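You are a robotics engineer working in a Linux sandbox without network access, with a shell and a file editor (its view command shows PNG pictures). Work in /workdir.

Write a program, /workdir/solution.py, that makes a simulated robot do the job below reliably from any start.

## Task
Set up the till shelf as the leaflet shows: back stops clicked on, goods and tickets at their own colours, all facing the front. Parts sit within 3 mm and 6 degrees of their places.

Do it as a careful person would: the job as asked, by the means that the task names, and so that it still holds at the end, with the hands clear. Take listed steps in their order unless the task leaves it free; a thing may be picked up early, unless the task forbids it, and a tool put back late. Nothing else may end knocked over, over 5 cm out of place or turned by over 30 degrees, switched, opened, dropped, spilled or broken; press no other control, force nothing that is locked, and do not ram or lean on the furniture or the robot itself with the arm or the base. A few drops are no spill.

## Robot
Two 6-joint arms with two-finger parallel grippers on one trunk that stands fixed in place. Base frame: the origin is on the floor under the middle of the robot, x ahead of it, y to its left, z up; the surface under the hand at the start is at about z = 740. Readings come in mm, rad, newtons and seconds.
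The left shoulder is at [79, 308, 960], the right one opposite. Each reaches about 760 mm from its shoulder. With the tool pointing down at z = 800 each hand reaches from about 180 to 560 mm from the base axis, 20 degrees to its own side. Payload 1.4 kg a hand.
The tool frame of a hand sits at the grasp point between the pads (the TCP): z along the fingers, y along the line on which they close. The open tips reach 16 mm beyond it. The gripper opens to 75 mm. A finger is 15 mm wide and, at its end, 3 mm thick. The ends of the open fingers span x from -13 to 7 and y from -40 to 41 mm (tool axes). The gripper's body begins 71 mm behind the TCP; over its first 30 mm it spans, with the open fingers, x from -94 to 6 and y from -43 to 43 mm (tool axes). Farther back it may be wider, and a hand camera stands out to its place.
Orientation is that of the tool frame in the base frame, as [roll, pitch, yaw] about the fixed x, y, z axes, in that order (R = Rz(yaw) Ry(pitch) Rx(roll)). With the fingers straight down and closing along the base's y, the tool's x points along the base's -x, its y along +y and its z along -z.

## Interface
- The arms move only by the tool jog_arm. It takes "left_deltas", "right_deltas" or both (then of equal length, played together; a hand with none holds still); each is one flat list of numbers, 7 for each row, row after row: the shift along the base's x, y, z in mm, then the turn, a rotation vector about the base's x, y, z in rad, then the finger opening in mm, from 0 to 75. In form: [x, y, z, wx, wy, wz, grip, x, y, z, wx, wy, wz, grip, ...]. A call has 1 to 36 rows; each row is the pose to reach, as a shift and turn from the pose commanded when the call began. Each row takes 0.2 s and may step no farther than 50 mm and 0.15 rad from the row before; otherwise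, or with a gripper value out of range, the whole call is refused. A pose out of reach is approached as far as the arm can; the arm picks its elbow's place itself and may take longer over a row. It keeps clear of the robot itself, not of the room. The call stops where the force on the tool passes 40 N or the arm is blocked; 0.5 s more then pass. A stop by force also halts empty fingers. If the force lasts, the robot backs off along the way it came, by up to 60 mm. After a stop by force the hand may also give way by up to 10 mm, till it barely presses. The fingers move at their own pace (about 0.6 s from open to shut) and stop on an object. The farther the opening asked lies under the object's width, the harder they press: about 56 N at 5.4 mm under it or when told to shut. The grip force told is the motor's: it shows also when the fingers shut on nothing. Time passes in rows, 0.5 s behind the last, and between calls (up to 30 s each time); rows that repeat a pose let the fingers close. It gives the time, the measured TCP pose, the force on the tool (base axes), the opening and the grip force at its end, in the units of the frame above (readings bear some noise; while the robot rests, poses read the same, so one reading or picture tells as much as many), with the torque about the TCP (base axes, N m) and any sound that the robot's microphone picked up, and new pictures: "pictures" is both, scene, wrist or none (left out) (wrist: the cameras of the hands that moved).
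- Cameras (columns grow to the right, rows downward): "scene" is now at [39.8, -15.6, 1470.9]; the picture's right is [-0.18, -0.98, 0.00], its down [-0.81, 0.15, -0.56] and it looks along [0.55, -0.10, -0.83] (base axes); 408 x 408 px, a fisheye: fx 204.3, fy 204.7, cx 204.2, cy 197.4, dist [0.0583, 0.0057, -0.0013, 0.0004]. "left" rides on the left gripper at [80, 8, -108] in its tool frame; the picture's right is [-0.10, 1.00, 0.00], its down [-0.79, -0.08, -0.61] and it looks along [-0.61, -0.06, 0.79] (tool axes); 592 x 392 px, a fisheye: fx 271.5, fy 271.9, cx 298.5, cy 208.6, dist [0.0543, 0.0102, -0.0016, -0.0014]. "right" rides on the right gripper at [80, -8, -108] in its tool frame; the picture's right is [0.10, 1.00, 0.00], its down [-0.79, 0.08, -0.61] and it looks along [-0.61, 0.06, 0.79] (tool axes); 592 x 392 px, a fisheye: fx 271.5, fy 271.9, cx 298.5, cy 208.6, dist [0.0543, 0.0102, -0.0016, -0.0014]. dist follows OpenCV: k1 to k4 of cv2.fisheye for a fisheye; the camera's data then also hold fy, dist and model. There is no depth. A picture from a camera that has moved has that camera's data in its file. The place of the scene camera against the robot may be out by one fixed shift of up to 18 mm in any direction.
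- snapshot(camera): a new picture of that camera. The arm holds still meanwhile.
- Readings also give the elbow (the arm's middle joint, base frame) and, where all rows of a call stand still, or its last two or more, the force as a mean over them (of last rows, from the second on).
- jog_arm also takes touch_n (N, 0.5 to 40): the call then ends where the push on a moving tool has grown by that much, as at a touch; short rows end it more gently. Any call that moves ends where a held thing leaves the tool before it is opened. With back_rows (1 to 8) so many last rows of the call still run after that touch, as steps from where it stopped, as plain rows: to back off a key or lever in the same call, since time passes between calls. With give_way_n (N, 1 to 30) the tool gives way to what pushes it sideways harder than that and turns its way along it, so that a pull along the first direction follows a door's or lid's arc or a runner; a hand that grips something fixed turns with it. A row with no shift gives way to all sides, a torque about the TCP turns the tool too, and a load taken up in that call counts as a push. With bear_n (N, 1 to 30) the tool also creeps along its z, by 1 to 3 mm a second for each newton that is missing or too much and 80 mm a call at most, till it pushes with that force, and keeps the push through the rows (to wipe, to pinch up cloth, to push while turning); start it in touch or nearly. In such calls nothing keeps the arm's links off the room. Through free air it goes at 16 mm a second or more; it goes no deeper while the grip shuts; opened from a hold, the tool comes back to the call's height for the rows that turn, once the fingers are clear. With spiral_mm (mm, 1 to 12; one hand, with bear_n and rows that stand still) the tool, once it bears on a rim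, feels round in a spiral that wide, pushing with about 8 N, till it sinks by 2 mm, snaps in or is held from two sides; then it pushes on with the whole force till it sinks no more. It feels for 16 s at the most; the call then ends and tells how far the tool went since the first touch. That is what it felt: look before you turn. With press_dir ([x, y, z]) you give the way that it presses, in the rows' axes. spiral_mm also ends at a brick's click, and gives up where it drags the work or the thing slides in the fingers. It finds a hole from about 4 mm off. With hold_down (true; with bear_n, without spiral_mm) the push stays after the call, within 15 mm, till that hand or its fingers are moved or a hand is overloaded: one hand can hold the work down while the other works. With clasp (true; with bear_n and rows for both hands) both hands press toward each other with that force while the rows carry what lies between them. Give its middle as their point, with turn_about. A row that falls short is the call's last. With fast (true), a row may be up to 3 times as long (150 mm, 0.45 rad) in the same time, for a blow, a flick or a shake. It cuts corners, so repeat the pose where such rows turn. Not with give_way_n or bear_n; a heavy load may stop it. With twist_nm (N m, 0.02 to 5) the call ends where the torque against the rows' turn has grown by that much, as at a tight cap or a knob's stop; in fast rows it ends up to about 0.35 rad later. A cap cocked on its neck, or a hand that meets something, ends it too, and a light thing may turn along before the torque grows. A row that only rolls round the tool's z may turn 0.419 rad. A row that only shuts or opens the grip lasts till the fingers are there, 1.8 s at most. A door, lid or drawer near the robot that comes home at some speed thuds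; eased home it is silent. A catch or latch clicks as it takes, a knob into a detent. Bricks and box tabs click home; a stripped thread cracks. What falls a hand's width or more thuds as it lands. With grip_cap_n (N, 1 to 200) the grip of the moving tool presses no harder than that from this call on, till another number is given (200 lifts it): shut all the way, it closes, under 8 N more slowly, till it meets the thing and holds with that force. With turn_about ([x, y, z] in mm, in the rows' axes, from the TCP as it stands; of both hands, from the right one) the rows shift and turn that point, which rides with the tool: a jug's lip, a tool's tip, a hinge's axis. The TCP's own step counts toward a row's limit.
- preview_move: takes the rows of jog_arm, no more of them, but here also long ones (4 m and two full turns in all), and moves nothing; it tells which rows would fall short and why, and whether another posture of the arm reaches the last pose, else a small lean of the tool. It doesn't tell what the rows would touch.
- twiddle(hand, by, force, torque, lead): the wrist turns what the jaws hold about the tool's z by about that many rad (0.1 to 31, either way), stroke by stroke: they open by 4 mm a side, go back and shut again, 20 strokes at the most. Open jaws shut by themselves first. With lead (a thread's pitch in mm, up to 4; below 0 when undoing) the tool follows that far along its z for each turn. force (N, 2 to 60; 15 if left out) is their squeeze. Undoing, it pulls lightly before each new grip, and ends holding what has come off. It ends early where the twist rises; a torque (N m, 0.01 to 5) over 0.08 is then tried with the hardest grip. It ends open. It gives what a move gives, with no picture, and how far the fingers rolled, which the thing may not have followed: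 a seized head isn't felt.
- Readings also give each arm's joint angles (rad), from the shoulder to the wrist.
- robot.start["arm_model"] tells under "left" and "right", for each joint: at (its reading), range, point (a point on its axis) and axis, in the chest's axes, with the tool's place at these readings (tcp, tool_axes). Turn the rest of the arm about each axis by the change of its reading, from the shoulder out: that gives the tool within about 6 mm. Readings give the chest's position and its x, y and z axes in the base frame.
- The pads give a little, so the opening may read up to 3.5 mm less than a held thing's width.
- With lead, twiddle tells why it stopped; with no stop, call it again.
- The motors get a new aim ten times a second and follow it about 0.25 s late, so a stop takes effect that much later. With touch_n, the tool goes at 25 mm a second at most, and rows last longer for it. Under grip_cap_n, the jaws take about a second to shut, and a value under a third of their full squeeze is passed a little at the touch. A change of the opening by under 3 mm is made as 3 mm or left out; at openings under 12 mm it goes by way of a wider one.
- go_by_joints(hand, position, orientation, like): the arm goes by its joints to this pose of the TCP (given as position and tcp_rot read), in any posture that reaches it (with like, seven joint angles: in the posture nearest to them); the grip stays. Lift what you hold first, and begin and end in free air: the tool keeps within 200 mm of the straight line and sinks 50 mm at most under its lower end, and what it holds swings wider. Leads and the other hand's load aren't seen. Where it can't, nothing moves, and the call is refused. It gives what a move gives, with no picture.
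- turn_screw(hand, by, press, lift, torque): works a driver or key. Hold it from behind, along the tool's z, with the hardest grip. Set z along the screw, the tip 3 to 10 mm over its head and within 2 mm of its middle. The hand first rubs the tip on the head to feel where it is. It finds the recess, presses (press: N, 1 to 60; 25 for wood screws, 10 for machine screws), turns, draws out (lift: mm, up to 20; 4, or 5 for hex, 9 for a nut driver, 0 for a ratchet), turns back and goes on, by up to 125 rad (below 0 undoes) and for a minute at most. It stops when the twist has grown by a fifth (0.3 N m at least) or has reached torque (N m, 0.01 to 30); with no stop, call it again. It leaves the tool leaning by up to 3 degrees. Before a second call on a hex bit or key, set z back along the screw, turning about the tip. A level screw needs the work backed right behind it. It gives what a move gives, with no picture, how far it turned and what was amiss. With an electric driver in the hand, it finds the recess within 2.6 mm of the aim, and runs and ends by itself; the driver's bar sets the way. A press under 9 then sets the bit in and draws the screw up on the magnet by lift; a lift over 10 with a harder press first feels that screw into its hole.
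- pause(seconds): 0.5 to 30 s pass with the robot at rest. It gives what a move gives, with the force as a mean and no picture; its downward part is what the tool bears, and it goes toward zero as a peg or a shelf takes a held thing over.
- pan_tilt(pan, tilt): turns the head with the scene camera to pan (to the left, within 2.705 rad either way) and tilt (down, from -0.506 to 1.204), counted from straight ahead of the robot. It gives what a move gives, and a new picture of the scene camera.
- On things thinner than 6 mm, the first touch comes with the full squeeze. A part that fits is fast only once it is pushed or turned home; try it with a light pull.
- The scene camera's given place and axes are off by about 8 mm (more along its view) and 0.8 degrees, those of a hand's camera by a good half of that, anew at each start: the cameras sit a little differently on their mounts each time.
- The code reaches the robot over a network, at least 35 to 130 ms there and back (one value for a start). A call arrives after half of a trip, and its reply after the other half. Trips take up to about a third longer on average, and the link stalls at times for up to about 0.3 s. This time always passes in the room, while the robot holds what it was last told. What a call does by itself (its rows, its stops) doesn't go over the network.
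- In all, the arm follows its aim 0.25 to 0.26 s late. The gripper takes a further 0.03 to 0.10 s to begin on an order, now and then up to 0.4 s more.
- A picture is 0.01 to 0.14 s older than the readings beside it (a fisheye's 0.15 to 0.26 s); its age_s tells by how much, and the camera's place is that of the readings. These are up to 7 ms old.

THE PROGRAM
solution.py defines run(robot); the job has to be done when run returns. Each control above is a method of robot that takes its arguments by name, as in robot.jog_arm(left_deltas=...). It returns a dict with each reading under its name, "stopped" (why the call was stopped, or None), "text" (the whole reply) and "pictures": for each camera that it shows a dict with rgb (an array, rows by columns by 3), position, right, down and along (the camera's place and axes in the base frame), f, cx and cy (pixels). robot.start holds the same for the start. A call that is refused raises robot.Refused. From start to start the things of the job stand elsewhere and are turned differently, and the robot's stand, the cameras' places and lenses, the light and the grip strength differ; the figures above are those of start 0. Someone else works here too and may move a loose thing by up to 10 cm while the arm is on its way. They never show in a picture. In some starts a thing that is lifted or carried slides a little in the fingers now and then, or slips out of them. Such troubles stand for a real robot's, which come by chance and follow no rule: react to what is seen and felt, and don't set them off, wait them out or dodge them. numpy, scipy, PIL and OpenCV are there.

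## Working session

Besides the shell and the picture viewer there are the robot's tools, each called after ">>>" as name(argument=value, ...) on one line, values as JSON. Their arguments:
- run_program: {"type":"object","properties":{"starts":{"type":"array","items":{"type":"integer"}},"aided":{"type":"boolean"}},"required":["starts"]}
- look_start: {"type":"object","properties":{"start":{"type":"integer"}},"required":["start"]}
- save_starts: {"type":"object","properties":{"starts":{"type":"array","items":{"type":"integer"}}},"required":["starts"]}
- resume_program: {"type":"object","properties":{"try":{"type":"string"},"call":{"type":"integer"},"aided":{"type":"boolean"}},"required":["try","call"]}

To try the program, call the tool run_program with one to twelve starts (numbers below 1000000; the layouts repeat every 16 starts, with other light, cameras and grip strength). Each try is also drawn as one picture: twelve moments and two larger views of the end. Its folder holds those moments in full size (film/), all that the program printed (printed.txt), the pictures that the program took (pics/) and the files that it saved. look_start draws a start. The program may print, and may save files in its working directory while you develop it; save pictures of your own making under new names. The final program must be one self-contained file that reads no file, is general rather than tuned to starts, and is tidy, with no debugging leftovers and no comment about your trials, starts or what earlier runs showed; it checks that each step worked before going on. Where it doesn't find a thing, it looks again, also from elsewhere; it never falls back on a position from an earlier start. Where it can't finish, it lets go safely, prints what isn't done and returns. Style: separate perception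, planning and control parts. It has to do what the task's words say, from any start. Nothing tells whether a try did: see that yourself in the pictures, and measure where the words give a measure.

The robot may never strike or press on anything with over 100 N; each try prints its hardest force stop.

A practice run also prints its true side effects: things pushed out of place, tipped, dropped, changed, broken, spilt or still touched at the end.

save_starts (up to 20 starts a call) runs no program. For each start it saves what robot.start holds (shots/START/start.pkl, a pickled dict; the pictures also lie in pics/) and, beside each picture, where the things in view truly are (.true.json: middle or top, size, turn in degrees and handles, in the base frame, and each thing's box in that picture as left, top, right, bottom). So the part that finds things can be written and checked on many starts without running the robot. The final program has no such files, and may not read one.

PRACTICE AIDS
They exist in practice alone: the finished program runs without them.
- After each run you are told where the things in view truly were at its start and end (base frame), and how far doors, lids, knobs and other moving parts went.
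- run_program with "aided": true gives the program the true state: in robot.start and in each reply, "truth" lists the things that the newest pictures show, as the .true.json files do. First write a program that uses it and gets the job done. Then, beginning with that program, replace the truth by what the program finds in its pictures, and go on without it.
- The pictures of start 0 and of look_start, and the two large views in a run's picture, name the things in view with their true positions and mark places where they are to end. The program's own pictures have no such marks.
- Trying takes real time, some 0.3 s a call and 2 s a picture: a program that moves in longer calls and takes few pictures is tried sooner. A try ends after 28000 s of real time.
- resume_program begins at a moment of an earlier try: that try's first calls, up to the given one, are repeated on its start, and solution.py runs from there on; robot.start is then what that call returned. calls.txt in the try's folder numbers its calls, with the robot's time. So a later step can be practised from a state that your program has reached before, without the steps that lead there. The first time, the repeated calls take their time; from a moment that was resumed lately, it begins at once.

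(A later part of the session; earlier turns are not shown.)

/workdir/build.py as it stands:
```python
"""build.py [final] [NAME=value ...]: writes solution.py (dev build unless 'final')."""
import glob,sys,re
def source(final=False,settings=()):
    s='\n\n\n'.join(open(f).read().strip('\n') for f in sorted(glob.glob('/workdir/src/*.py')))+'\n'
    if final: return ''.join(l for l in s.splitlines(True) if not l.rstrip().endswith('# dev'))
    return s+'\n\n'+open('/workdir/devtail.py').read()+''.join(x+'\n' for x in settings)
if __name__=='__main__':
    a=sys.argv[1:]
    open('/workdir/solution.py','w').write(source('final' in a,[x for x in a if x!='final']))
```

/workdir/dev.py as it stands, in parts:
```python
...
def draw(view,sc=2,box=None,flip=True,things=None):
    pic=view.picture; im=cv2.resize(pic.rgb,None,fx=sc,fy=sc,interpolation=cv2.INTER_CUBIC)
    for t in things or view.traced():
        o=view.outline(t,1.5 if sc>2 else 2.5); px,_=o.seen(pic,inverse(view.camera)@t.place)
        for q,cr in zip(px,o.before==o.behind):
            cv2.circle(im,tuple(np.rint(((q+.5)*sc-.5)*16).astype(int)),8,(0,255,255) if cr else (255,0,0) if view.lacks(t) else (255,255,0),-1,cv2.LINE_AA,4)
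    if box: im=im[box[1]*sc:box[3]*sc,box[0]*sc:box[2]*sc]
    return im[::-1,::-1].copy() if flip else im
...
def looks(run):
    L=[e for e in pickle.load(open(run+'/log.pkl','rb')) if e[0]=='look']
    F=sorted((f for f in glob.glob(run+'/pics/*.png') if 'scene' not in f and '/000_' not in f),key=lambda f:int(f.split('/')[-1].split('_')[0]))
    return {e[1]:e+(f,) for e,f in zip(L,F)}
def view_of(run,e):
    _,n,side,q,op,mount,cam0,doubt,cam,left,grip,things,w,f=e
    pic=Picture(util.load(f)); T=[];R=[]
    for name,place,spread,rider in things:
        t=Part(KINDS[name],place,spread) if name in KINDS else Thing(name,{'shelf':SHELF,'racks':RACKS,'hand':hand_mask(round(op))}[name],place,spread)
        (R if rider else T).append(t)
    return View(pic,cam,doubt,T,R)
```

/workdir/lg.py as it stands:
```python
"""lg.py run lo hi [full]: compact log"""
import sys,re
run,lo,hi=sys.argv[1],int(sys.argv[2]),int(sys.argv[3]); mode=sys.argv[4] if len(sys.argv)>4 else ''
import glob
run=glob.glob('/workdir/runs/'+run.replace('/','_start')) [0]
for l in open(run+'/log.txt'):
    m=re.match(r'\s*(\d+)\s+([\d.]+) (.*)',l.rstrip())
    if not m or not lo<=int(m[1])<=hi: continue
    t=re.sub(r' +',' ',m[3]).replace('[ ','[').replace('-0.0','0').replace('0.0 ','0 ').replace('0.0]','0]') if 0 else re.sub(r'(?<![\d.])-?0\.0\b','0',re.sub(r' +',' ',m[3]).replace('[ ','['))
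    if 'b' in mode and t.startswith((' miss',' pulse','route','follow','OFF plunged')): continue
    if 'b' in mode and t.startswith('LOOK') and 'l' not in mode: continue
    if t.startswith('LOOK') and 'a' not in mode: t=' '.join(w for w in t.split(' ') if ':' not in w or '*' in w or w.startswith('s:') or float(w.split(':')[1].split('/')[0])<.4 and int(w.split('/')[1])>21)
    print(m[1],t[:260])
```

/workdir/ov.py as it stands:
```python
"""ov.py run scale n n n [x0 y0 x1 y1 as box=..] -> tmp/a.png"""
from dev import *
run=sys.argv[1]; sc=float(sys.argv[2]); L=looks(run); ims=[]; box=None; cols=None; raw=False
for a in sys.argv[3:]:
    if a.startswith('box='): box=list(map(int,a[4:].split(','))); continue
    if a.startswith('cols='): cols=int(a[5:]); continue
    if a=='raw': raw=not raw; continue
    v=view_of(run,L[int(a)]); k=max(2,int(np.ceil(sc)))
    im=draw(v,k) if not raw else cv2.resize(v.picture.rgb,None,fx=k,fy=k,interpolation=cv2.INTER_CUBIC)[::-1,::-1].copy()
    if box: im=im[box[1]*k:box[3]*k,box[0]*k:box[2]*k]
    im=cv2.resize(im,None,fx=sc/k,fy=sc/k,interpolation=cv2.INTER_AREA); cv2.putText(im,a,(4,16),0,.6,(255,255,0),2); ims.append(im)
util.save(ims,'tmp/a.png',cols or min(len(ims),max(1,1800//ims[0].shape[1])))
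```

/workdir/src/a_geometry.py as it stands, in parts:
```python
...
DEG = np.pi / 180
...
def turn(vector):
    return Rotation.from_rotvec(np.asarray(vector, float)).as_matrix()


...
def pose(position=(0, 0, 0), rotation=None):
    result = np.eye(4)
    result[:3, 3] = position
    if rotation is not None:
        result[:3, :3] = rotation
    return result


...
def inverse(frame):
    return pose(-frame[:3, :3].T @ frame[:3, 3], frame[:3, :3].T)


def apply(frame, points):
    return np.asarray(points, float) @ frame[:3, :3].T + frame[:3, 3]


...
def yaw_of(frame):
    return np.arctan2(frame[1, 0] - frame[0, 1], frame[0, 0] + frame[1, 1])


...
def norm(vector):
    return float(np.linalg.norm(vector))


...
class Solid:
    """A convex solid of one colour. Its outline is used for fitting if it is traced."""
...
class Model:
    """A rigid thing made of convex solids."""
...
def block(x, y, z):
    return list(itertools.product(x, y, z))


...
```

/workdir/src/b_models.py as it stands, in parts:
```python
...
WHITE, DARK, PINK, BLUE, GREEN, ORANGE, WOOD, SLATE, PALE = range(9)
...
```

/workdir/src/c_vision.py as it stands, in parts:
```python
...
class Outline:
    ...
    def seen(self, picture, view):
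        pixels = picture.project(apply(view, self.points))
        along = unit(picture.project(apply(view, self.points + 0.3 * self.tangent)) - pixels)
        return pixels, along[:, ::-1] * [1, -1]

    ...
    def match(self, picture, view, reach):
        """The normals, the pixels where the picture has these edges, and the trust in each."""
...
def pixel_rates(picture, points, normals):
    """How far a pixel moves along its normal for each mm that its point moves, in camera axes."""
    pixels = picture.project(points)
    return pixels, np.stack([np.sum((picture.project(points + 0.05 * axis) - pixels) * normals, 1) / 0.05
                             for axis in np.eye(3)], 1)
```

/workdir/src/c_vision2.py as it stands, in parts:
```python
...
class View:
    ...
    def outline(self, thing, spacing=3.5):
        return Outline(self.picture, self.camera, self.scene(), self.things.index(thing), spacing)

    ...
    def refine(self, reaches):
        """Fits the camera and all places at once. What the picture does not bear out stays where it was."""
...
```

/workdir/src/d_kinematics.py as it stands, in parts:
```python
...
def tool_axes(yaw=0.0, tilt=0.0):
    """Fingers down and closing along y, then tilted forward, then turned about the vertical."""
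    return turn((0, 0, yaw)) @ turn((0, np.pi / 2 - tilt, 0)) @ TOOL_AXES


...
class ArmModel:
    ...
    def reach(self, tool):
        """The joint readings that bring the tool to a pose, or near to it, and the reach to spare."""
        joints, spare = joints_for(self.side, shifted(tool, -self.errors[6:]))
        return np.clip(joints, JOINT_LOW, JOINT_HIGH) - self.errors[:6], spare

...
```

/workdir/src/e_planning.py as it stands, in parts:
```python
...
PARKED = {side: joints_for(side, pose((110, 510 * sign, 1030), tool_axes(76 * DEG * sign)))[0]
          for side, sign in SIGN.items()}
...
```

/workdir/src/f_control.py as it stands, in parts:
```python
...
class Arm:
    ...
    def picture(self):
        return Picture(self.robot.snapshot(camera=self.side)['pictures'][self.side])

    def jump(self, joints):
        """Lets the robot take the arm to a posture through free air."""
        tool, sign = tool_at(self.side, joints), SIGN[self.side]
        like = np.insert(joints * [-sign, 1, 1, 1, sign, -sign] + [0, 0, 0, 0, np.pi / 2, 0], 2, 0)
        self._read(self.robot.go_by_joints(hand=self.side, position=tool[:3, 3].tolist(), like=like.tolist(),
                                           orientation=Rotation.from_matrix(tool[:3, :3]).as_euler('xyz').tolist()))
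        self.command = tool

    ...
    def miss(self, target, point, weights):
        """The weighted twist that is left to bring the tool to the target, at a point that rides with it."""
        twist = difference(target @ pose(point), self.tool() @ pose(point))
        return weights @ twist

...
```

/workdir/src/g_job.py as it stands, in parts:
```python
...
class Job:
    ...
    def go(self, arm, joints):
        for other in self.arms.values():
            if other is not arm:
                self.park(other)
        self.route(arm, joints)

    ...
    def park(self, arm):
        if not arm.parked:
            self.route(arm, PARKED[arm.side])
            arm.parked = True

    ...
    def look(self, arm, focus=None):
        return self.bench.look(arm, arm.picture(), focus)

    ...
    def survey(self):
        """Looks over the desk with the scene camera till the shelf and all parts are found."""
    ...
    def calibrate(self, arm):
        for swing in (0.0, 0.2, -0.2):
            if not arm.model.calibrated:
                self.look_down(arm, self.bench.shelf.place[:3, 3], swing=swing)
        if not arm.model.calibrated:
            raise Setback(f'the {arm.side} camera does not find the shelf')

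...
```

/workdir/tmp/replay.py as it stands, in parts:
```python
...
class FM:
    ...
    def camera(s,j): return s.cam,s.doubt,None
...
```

View /workdir/tmp/a.png

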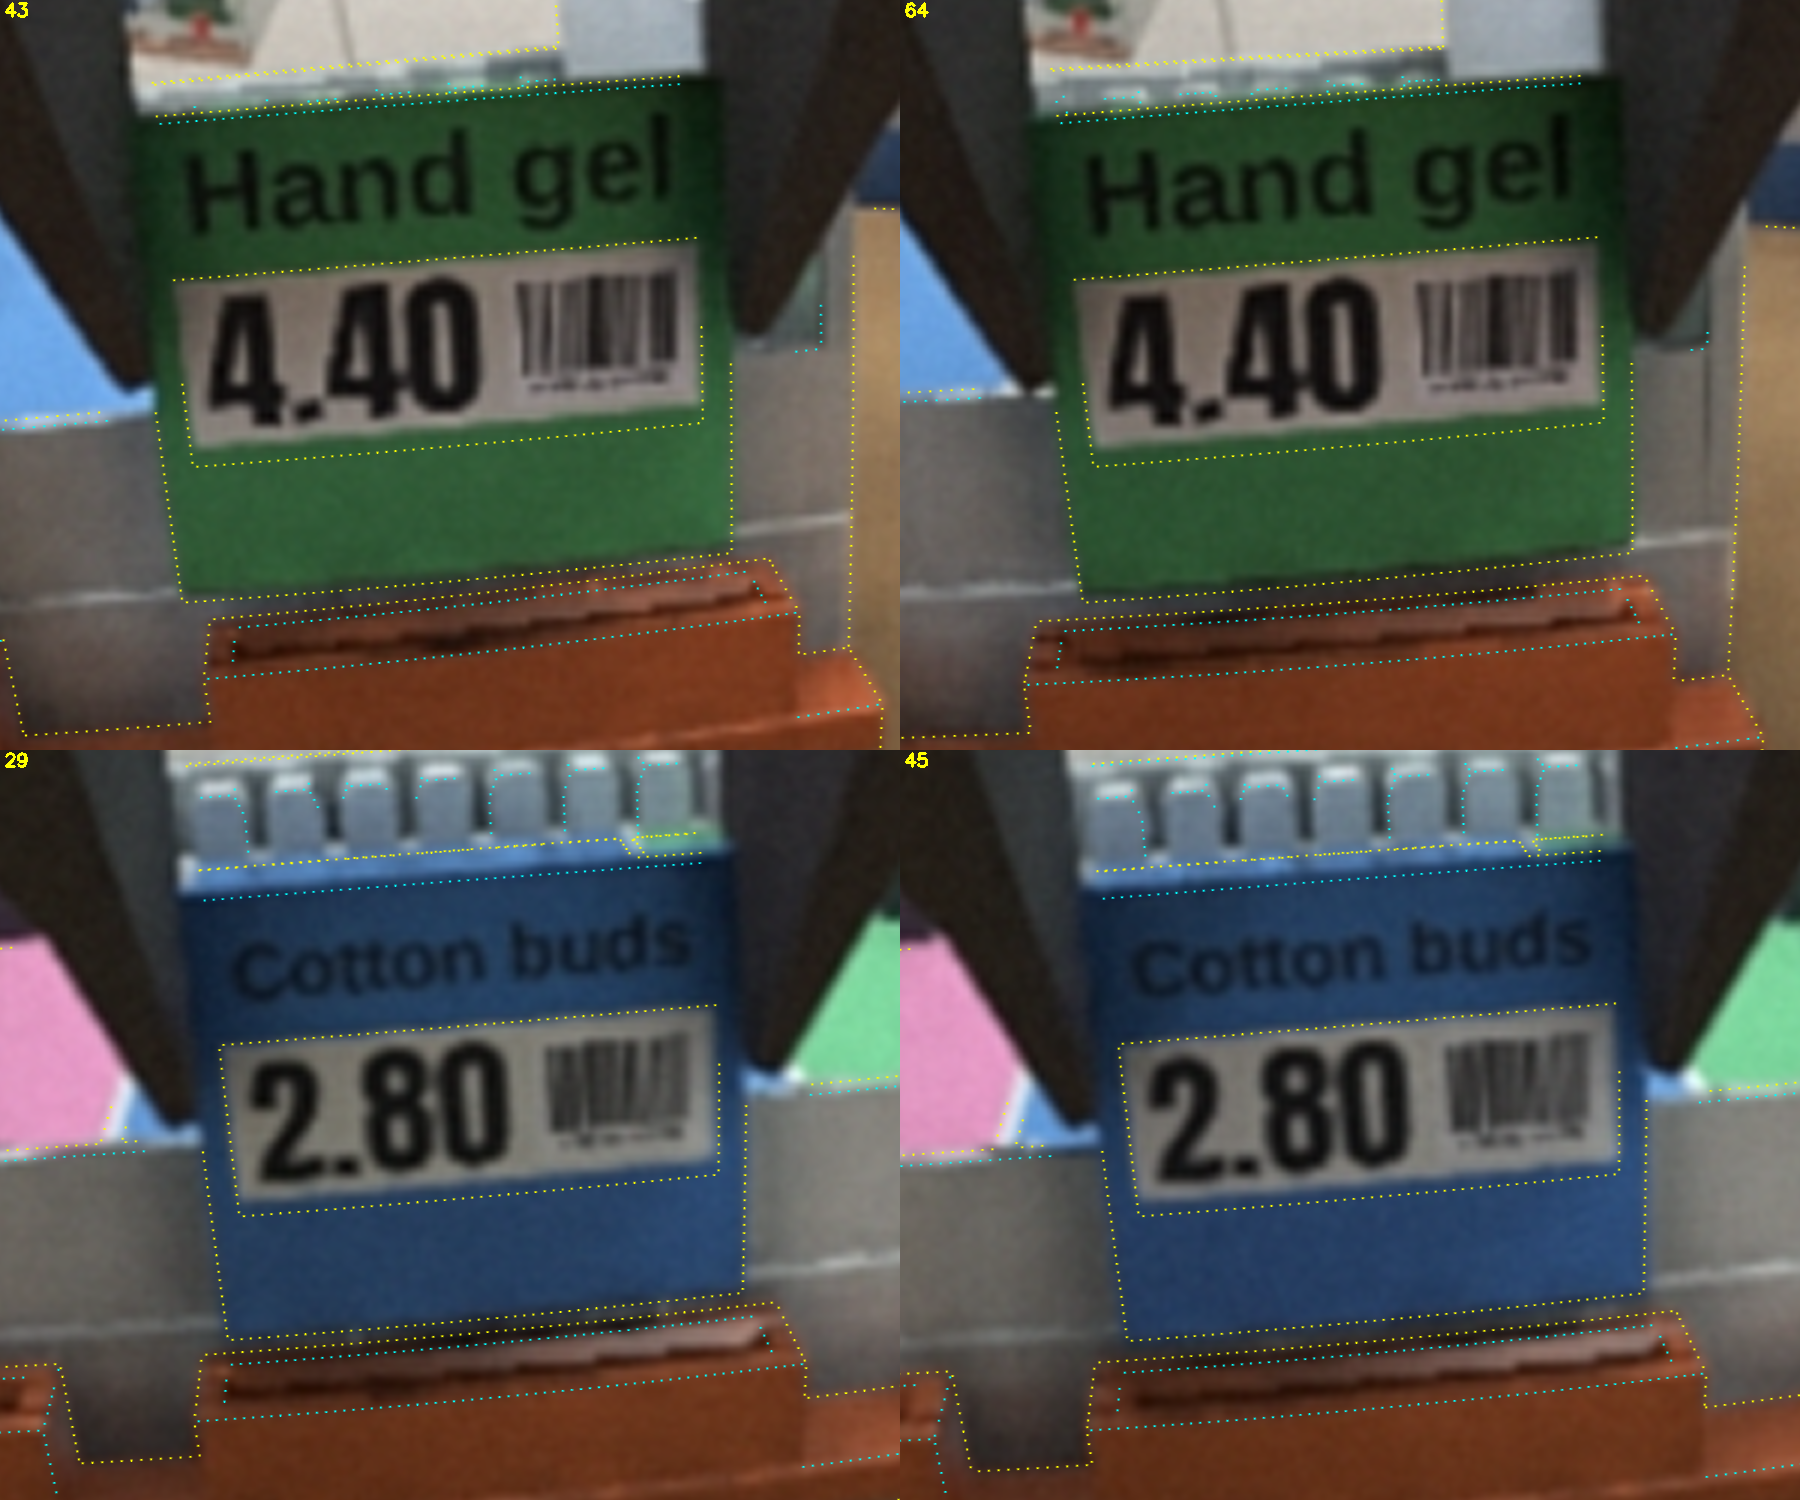

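```bash
cd /workdir && cat > exp11.py <<'E'
def _do(self):
    for arm in self.arms.values():
        arm.jump(PARKED[arm.side]); arm.parked = True
    self.survey(); S = self.bench.shelf.place
    arm = self.arms['left']; self.calibrate(arm)
    for p, yaw, tilt in [((-20, 60, 85), -20, 0), ((-40, 60, 60), -20, -10), ((-90, 7, 55), -40, 25), ((-100, -50, 45), -80, 30), ((-95, -60, 40), -88, 45), ((-115, -20, 22), -60, 55), ((-112, 7, 22), -10, 55), ((-75, 275, 75), 0, 10), ((-75, 225, 60), 50, 30)]:
        try:
            q, spare = arm.model.reach(S @ pose(p, tool_axes(yaw * DEG, tilt * DEG))); print(p, round(spare))
            self.go(arm, q); self.look(arm)
        except Setback as e: print(e)
    self.park(arm)
Job.do = _do
E
python build.py "$(cat exp11.py)" && cat tmp/t33.py
```

```text
import sys; sys.path.insert(0,'/workdir')
from dev import *
# residuals per ticket edge in mm, in the ticket's frame, for looks with the ticket in its rack or freshly held
R={}
for run in ('runs/018_start0','runs/018_start1'):
    L=looks(run); was=None
    for n,e in L.items():
        v=view_of(run,e); load=v.riders[1] if len(v.riders)>1 else None
        T=[t for t in v.things if 'ticket' in t.name and norm(t.place[:3,3]-v.camera[:3,3])<175 and (t.place[1,3]>150 if not load else t is load and was is None)]
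        was=load
        for t in T:
            if load: t.place=v.camera@inverse(e[5])@e[10]; t.spread=np.array([1,1,1,.02,.003,.02])
            else: t.place=upright(*t.place[:2,3],748,yaw_of(t.place)); t.spread=np.array([2,2,1,.01,.003,.02])
            v.refine((4,3,2,1.5)); o=v.outline(t,2); view=inverse(v.camera)@t.place; nr,found,trust=o.match(v.picture,view,2.5); px,_=o.seen(v.picture,view)
            _,rates=pixel_rates(v.picture,apply(view,o.points),nr); rates=rates@view[:3,:3]; miss=np.sum((found-px)*nr,1)
            out=[]
            for name,m,ax in (('top',(o.points[:,2]>41.9)&(o.points[:,0]>0),2),('foot',o.points[:,2]<.1,2),('lt',np.abs(o.points[:,2]-29.2)<.01,2),('lb',np.abs(o.points[:,2]-12.8)<.01,2),('l+',np.abs(o.points[:,1]-21.5)<.01,1),('l-',np.abs(o.points[:,1]+21.5)<.01,1),('s+',o.points[:,1]>23.99,1),('s-',o.points[:,1]<-23.99,1)):
                m=m&(trust>.1)&(np.abs(rates[:,ax])>.5); out.append('%s %5.2f'%(name,np.median(miss[m]/rates[m,ax])) if m.sum()>3 else name+'     .')
            print(run[-1],n,t.name[:5],'held' if load else 'rack','%.2f'%v.support[t],' '.join(out),'z %.1f'%t.place[2,3])
```

>>> run_program(starts=[16])

```text
start 16: the program ran to its end; ended at 51 s after 26 calls; force stops 0; side effects: none; picture: runs/021_start16/film.png
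truly, at the start (base frame, mm): shelf divider middle [540.0, 153.0, 775.0], turned -90.0 degrees; shelf divider middle [540.0, 107.0, 775.0], turned -90.0 degrees; bubble mix bottle middle [539.0, -269.0, 801.0], turned -85.0 degrees; bubble mix bottle middle [639.0, -370.0, 801.0], turned -102.0 degrees; pink price ticket middle [585.0, 225.0, 769.0], turned -90.0 degrees; cotton bud box middle [637.0, -256.0, 799.0], turned -115.0 degrees; cotton bud box middle [435.0, -390.0, 799.0], turned -98.0 degrees; blue price ticket middle [465.0, 225.0, 769.0], turned -90.0 degrees; hand gel bottle middle [465.0, -243.0, 803.0], turned -109.0 degrees; hand gel bottle middle [540.0, -378.0, 803.0], turned -106.0 degrees; green price ticket middle [525.0, 225.0, 769.0], turned -90.0 degrees; back stop middle [443.0, 295.0, 774.0], turned -82.0 degrees; back stop middle [540.0, 312.0, 774.0], turned -81.0 degrees; back stop middle [727.0, 272.0, 774.0], turned -95.0 degrees; till shelf middle [534.0, -50.0, 774.0], turned -90.0 degrees
truly, at the end (base frame, mm): shelf divider middle [541.0, 152.0, 776.0], turned -90.0 degrees; shelf divider middle [540.0, 107.0, 775.0], turned -90.0 degrees; bubble mix bottle middle [539.0, -269.0, 801.0], turned -85.0 degrees; bubble mix bottle middle [639.0, -370.0, 801.0], turned -102.0 degrees; pink price ticket middle [585.0, 225.0, 769.0], turned -90.0 degrees; cotton bud box middle [637.0, -256.0, 799.0], turned -115.0 degrees; cotton bud box middle [435.0, -390.0, 799.0], turned -98.0 degrees; blue price ticket middle [465.0, 225.0, 769.0], turned -90.0 degrees; hand gel bottle middle [465.0, -243.0, 803.0], turned -109.0 degrees; hand gel bottle middle [540.0, -378.0, 803.0], turned -106.0 degrees; green price ticket middle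 [525.0, 225.0, 769.0], turned -90.0 degrees; back stop middle [443.0, 295.0, 774.0], turned -82.0 degrees; back stop middle [540.0, 312.0, 774.0], turned -81.0 degrees; back stop middle [727.0, 272.0, 774.0], turned -95.0 degrees
(-20, 60, 85) -63
(-40, 60, 60) -82
(-90, 7, 55) 67
(-100, -50, 45) 43
(-95, -60, 40) 70
(-115, -20, 22) 168
(-112, 7, 22) 167
(-75, 275, 75) 109
(-75, 225, 60) 128
wall 86 s, sim 51 s, calls 26
```

```bash
cd /workdir && python lg.py 021/16 0 30 bl | grep LOOK | cut -c1-120; python ov.py runs/021_start16 1 cols=3 raw 9 11 13 15 17 19 21 23 25
```

```text
7 LOOK l tool [-19.5 -0.6 -4.0] [2.6 1.6 -2.6] s:0.85/480
9 LOOK l tool [1.5 1.2 0.4] [-0.3 -0.4 -0.1] s:0.87/470
11 LOOK l tool [1.1 1.3 -0.2] [0.1 -0.2 0.3] s:0.79/156
13 LOOK l tool [1.2 1.8 -2.2] [0.8 0.3 -0.2] s:0.76/696
15 LOOK l tool [-1.0 -0.5 0.1] [0 0.1 -0.2] s:0.76/568
17 LOOK l tool [-1.0 0.7 0.2] [0.1 0.2 0] s:0.70/487
19 LOOK l tool [0.3 0.5 1.4] [-0.2 -0.2 -0.3] s:0.76/319 pb:0.25/26
21 LOOK l tool [0.6 -0.6 1.0] [-0.1 -0.5 -0.2] s:0.59/434
23 LOOK l tool [-3.8 -3.7 2.4] [-0.6 0.1 1.0] s:0.79/222 d:0.27/30
25 LOOK l tool [-0.8 0.2 0] [0.2 0.1 -0.2] s:0.13/80
```

View /workdir/tmp/a.png

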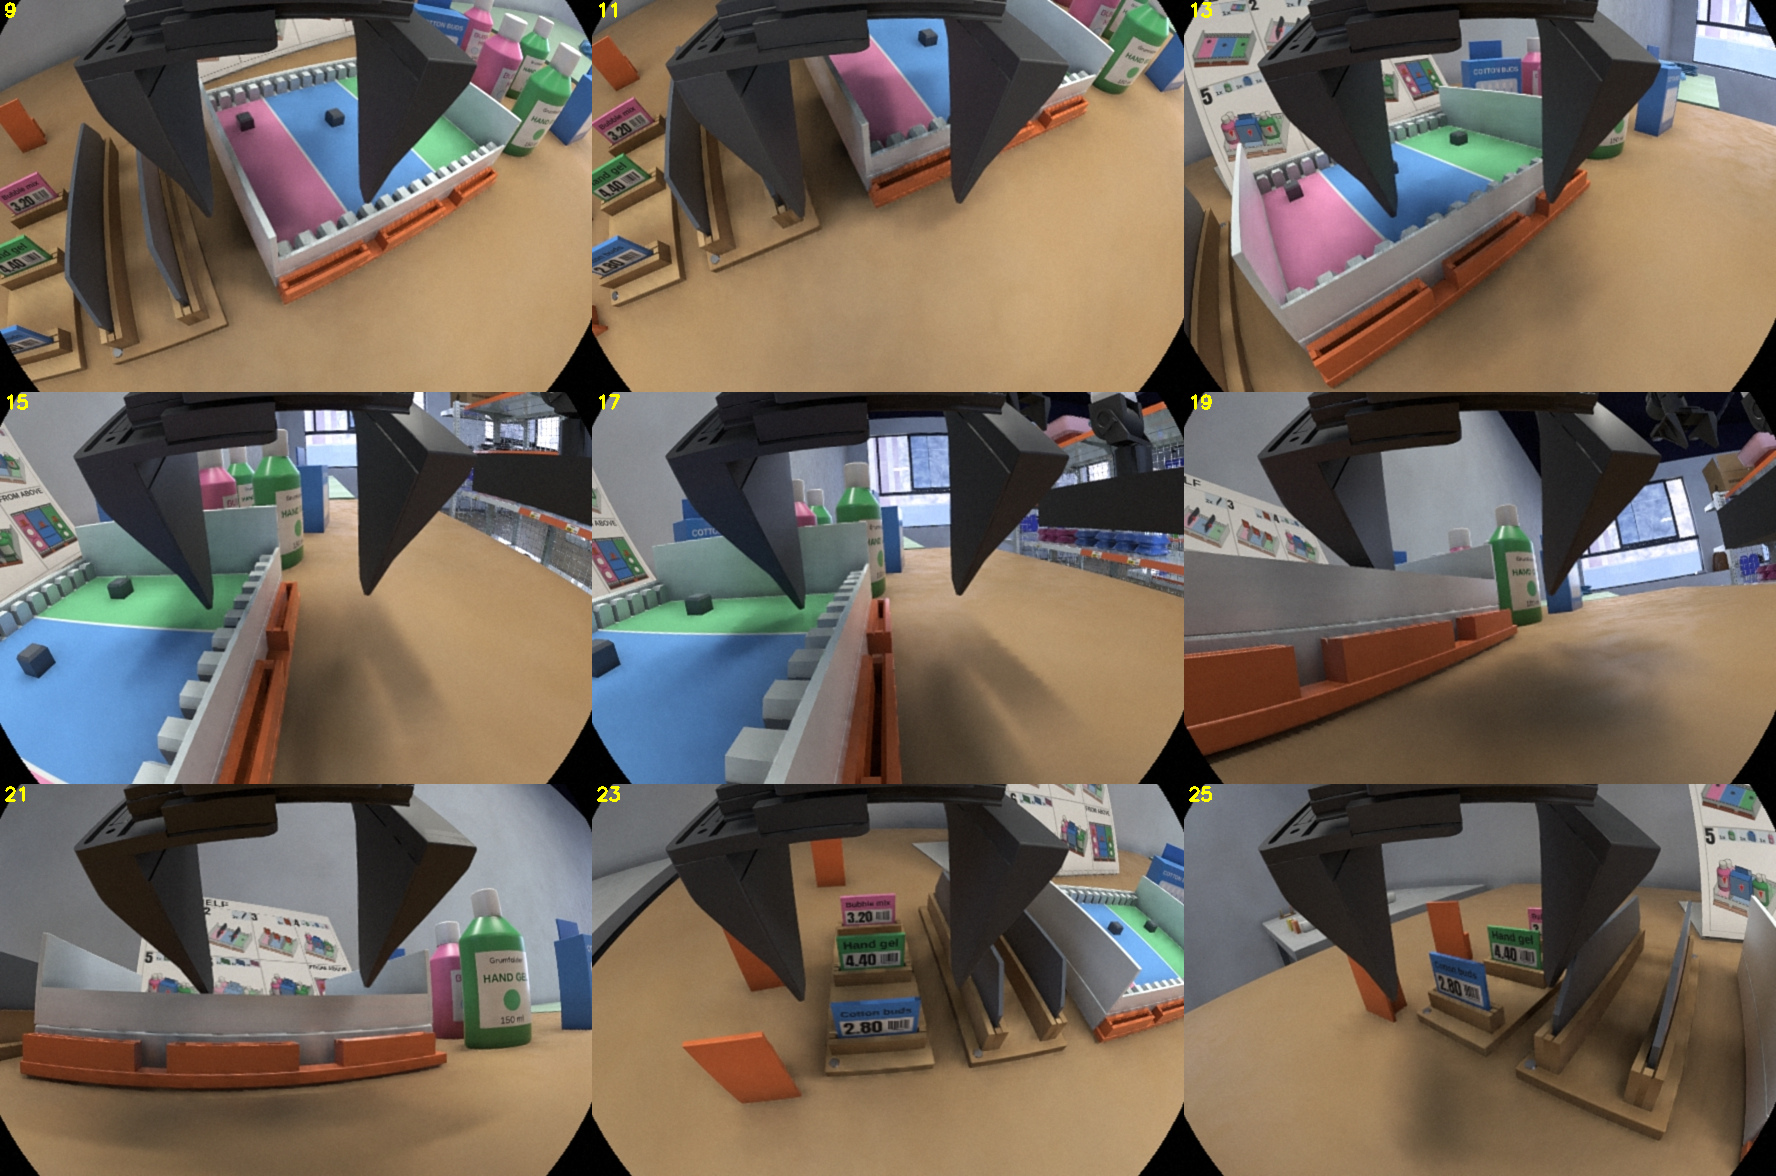

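```bash
cd /workdir && cat > tmp/t35.py <<'E'
import sys; sys.path.insert(0,'/workdir')
from dev import *
run='runs/021_start16'; L=looks(run); ims=[]
for n,box in ((17,(245,190,335,392)),(15,(215,180,315,392)),(13,(230,170,380,300)),(21,(140,230,320,310))):
    v=view_of(run,L[n]); k=5
    raw=cv2.resize(v.picture.rgb,None,fx=k,fy=k,interpolation=cv2.INTER_CUBIC)[::-1,::-1]
    raw=np.clip(raw.astype(float)*1.5,0,255).astype(np.uint8); ov=draw(v,k)
    c=lambda im: im[box[1]*k:box[3]*k,box[0]*k:box[2]*k]
    ims.append((c(raw),c(ov)))
H=1060; can=np.zeros((H+400,1900,3),np.uint8); x=0
for a in ims[0]+ims[1]: can[:a.shape[0],x:x+a.shape[1]]=a; x+=a.shape[1]
x=0
for a in ims[3]: can[H:H+a.shape[0],x:x+a.shape[1]]=a; x+=a.shape[1]
cv2.imwrite('tmp/a.png',can[...,::-1])
E
python tmp/t35.py
```

```text
(no output)
```

View /workdir/tmp/a.png

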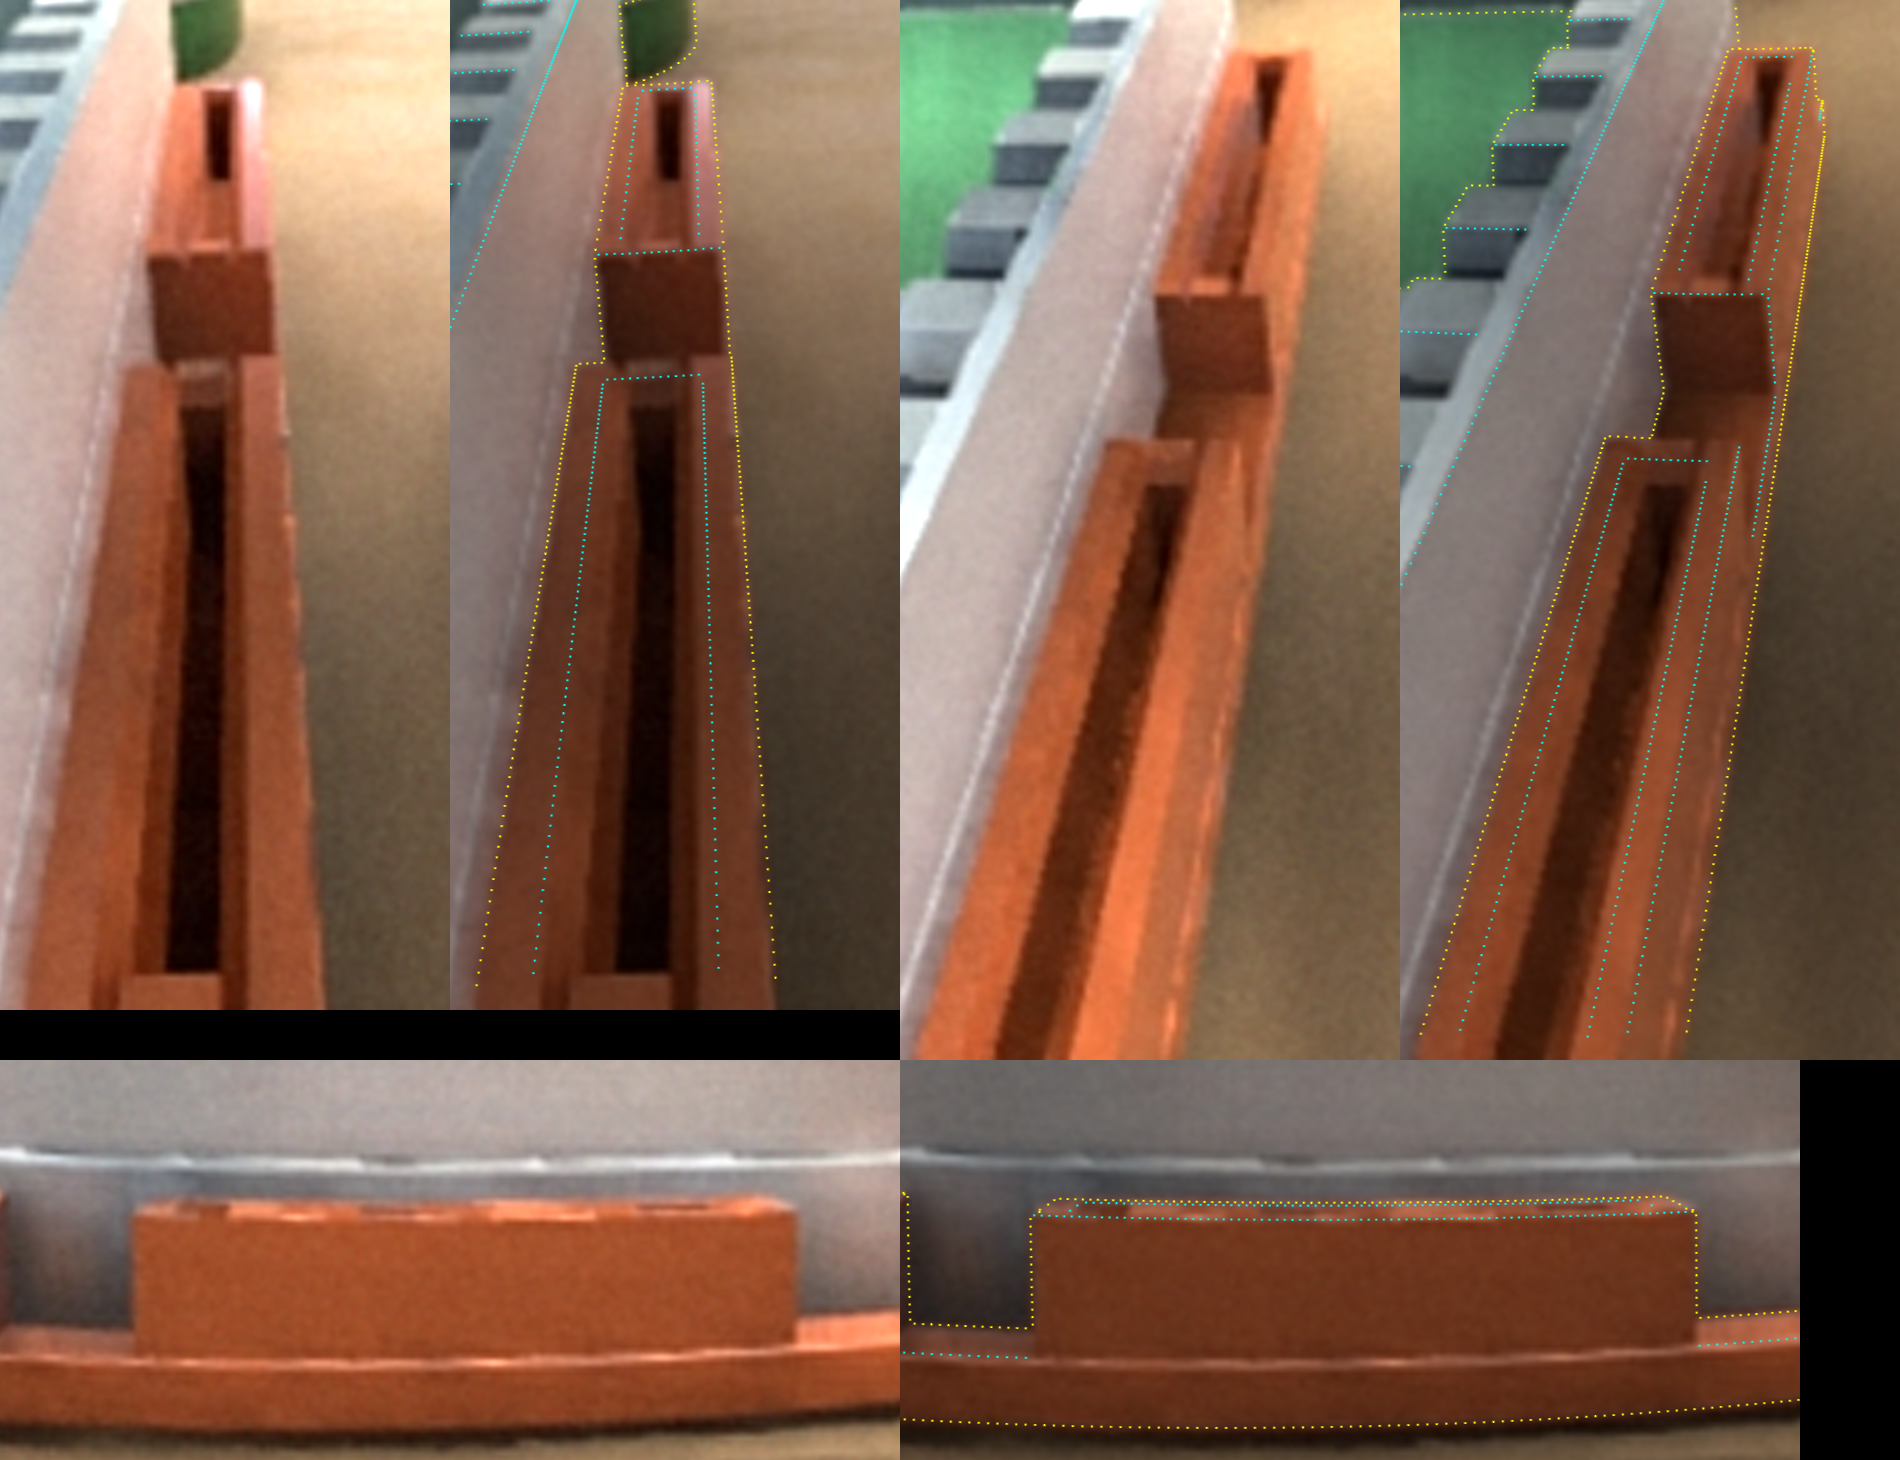

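```bash
cd /workdir && cat > tmp/t33.py <<'E'
import sys; sys.path.insert(0,'/workdir')
from dev import *
LB,LT,LW,H=map(float,sys.argv[1:5])
def tm(c): return Model([Solid(block((-1.5,1.5),(-24,24),(0,H)),c),Solid(block((-1.6,0),(-LW,LW),(LB,LT)),PALE)])
rows=[]
for run,ns in (('runs/020_start16',(9,11,15,18,24,26,29,36,38,43,50,53,57,64,73)),('runs/021_start16',(23,)),('runs/020_start21',(15,17,110,112))):
    L=looks(run)
    for n in ns:
        if n not in L: continue
        e=L[n]; v=view_of(run,e); load=v.riders[1] if len(v.riders)>1 else None
        for t in [t for t in v.things if 'ticket' in t.name and (t is load or not load and norm(t.place[:3,3]-v.camera[:3,3])<210 and t.place[1,3]>150)]:
            t.model=tm(t.model.colours[0]); c=apply(t.place,t.model.centre)
            t.place=pose(c,turn((0,0,yaw_of(t.place))))@pose(-t.model.centre); t.spread=np.array([2,2,2,.02,.002,.02]); t.anchor=None
            v.refine((4,3,2,1.5)); o=v.outline(t,2); view=inverse(v.camera)@t.place
            if len(o.points)<5: continue
            nr,found,trust=o.match(v.picture,view,2.5); px,_=o.seen(v.picture,view)
            _,rates=pixel_rates(v.picture,apply(view,o.points),nr); rates=rates@view[:3,:3]; miss=np.sum((found-px)*nr,1)
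            out=[];r=[]
            for name,m,ax in (('top',(o.points[:,2]>H-.1)&(o.points[:,0]>0),2),('foot',o.points[:,2]<.1,2),('lt',np.abs(o.points[:,2]-LT)<.01,2),('lb',np.abs(o.points[:,2]-LB)<.01,2),('l+',np.abs(o.points[:,1]-LW)<.01,1),('l-',np.abs(o.points[:,1]+LW)<.01,1),('s+',o.points[:,1]>23.99,1),('s-',o.points[:,1]<-23.99,1)):
                m=m&(trust>.1)&(np.abs(rates[:,ax])>.5); r.append(np.median(miss[m]/rates[m,ax]) if m.sum()>3 else np.nan); out.append('%s %5.2f'%(name,r[-1]))
            rows.append(r+[load is not None])
            if len(sys.argv)>5: print(run[-2:],n,t.name[:5],'held' if load else 'rack','%.2f'%v.support[t],' '.join(out),'z %.1f'%t.place[2,3])
rows=np.array(rows,float); np.set_printoptions(precision=2)
print('top foot lt lb l+ l- s+ s-'); print('held',np.nanmedian(rows[rows[:,-1]>0],0)); print('rack',np.nanmedian(rows[rows[:,-1]==0],0))
E
python tmp/t33.py 14.2 29.0 21.5 42 v 2>&1 | grep -v Warn
```

```text
  print('top foot lt lb l+ l- s+ s-'); print('held',np.nanmedian(rows[rows[:,-1]>0],0)); print('rack',np.nanmedian(rows[rows[:,-1]==0],0))
16 9 blue  rack 0.92 top  0.39 foot   nan lt -0.35 lb -2.08 l+ -0.14 l-  0.17 s+  0.02 s-  0.03 z 747.8
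16 11 blue  rack 0.92 top  0.10 foot   nan lt -0.17 lb  0.28 l+ -0.13 l-  0.14 s+  0.13 s- -0.08 z 747.6
16 11 green rack 1.00 top -0.09 foot   nan lt   nan lb   nan l+   nan l-   nan s+ -0.00 s-  0.18 z 747.9
16 15 blue  held 1.00 top  0.08 foot  0.10 lt -0.37 lb  0.01 l+ -0.02 l-  0.07 s+  0.35 s- -0.14 z 773.9
16 18 blue  held 0.98 top  0.05 foot  0.41 lt -0.31 lb  0.11 l+ -0.05 l-  0.28 s+  0.35 s- -0.08 z 762.6
16 24 blue  held 0.99 top  0.06 foot  0.31 lt -0.32 lb  0.09 l+ -0.02 l-  0.26 s+  0.41 s- -0.10 z 763.6
16 26 blue  held 0.86 top  0.06 foot  0.66 lt -0.34 lb  0.05 l+ -0.03 l-  0.12 s+  0.35 s- -0.22 z 764.1
16 29 blue  held 0.99 top  0.05 foot  0.27 lt -0.31 lb  0.08 l+ -0.02 l-  0.22 s+  0.34 s- -0.11 z 763.5
16 36 green rack 0.85 top -0.75 foot   nan lt -0.18 lb  0.24 l+ -0.05 l-  0.09 s+ -0.02 s- -0.07 z 747.6
16 38 green rack 1.00 top -0.02 foot   nan lt -0.10 lb  0.39 l+ -0.15 l-  0.12 s+  0.16 s- -0.12 z 747.2
16 38 pink  rack 0.93 top -0.01 foot   nan lt   nan lb   nan l+   nan l-   nan s+  0.06 s- -0.04 z 748.9
16 43 green held 0.92 top  0.05 foot  0.54 lt -0.26 lb  0.07 l+ -0.20 l-  0.17 s+  0.33 s- -0.23 z 770.8
16 50 green held 0.81 top  0.05 foot  0.70 lt -0.27 lb  0.07 l+ -0.06 l-  0.11 s+  0.44 s- -0.42 z 761.2
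16 53 green held 0.97 top  0.01 foot  0.39 lt -0.24 lb  0.18 l+ -0.11 l-  0.29 s+  0.34 s- -0.21 z 764.4
16 57 green held 0.83 top  0.06 foot  0.72 lt -0.32 lb  0.09 l+ -0.12 l-  0.25 s+  0.28 s- -0.26 z 764.8
16 64 green held 0.85 top  0.04 foot  0.92 lt -0.28 lb  0.12 l+ -0.06 l-  0.24 s+  0.32 s- -0.32 z 765.2
16 73 green held 0.82 top  0.05 foot  0.66 lt -0.30 lb  0.09 l+ -0.02 l-  0.16 s+  0.33 s- -0.32 z 759.3
16 23 blue  rack 1.00 top  0.04 foot   nan lt -0.22 lb -2.97 l+ -0.26 l-  0.27 s+  0.02 s- -0.10 z 747.9
21 15 blue  rack 0.98 top  0.16 foot   nan lt -0.13 lb -2.18 l+ -0.06 l-  0.21 s+  0.00 s- -0.09 z 747.8
21 17 blue  rack 0.86 top  0.92 foot   nan lt -0.07 lb  0.28 l+ -0.08 l-  0.23 s+  0.08 s- -0.12 z 747.3
21 17 green rack 0.75 top -0.04 foot   nan lt   nan lb   nan l+   nan l-   nan s+  0.03 s-  0.02 z 748.4
21 110 blue  rack 0.00 top   nan foot   nan lt   nan lb   nan l+   nan l-   nan s+   nan s-   nan z 748.0
21 110 green rack 0.89 top -0.61 foot   nan lt  0.05 lb  0.30 l+ -0.05 l-  0.02 s+  0.09 s- -0.14 z 746.7
21 112 blue  rack 0.00 top   nan foot   nan lt   nan lb   nan l+   nan l-   nan s+   nan s-   nan z 748.0
21 112 green rack 0.85 top  0.00 foot   nan lt -0.64 lb   nan l+   nan l-   nan s+  0.02 s- -0.00 z 747.6
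21 112 pink  rack 0.79 top  0.02 foot   nan lt   nan lb   nan l+   nan l-   nan s+  0.00 s- -0.03 z 748.4
top foot lt lb l+ l- s+ s-
held [ 0.05  0.54 -0.31  0.09 -0.05  0.22  0.34 -0.22  1.00]
rack [ 0.00   nan -0.17  0.26 -0.11  0.16  0.02 -0.07  0.00]
```

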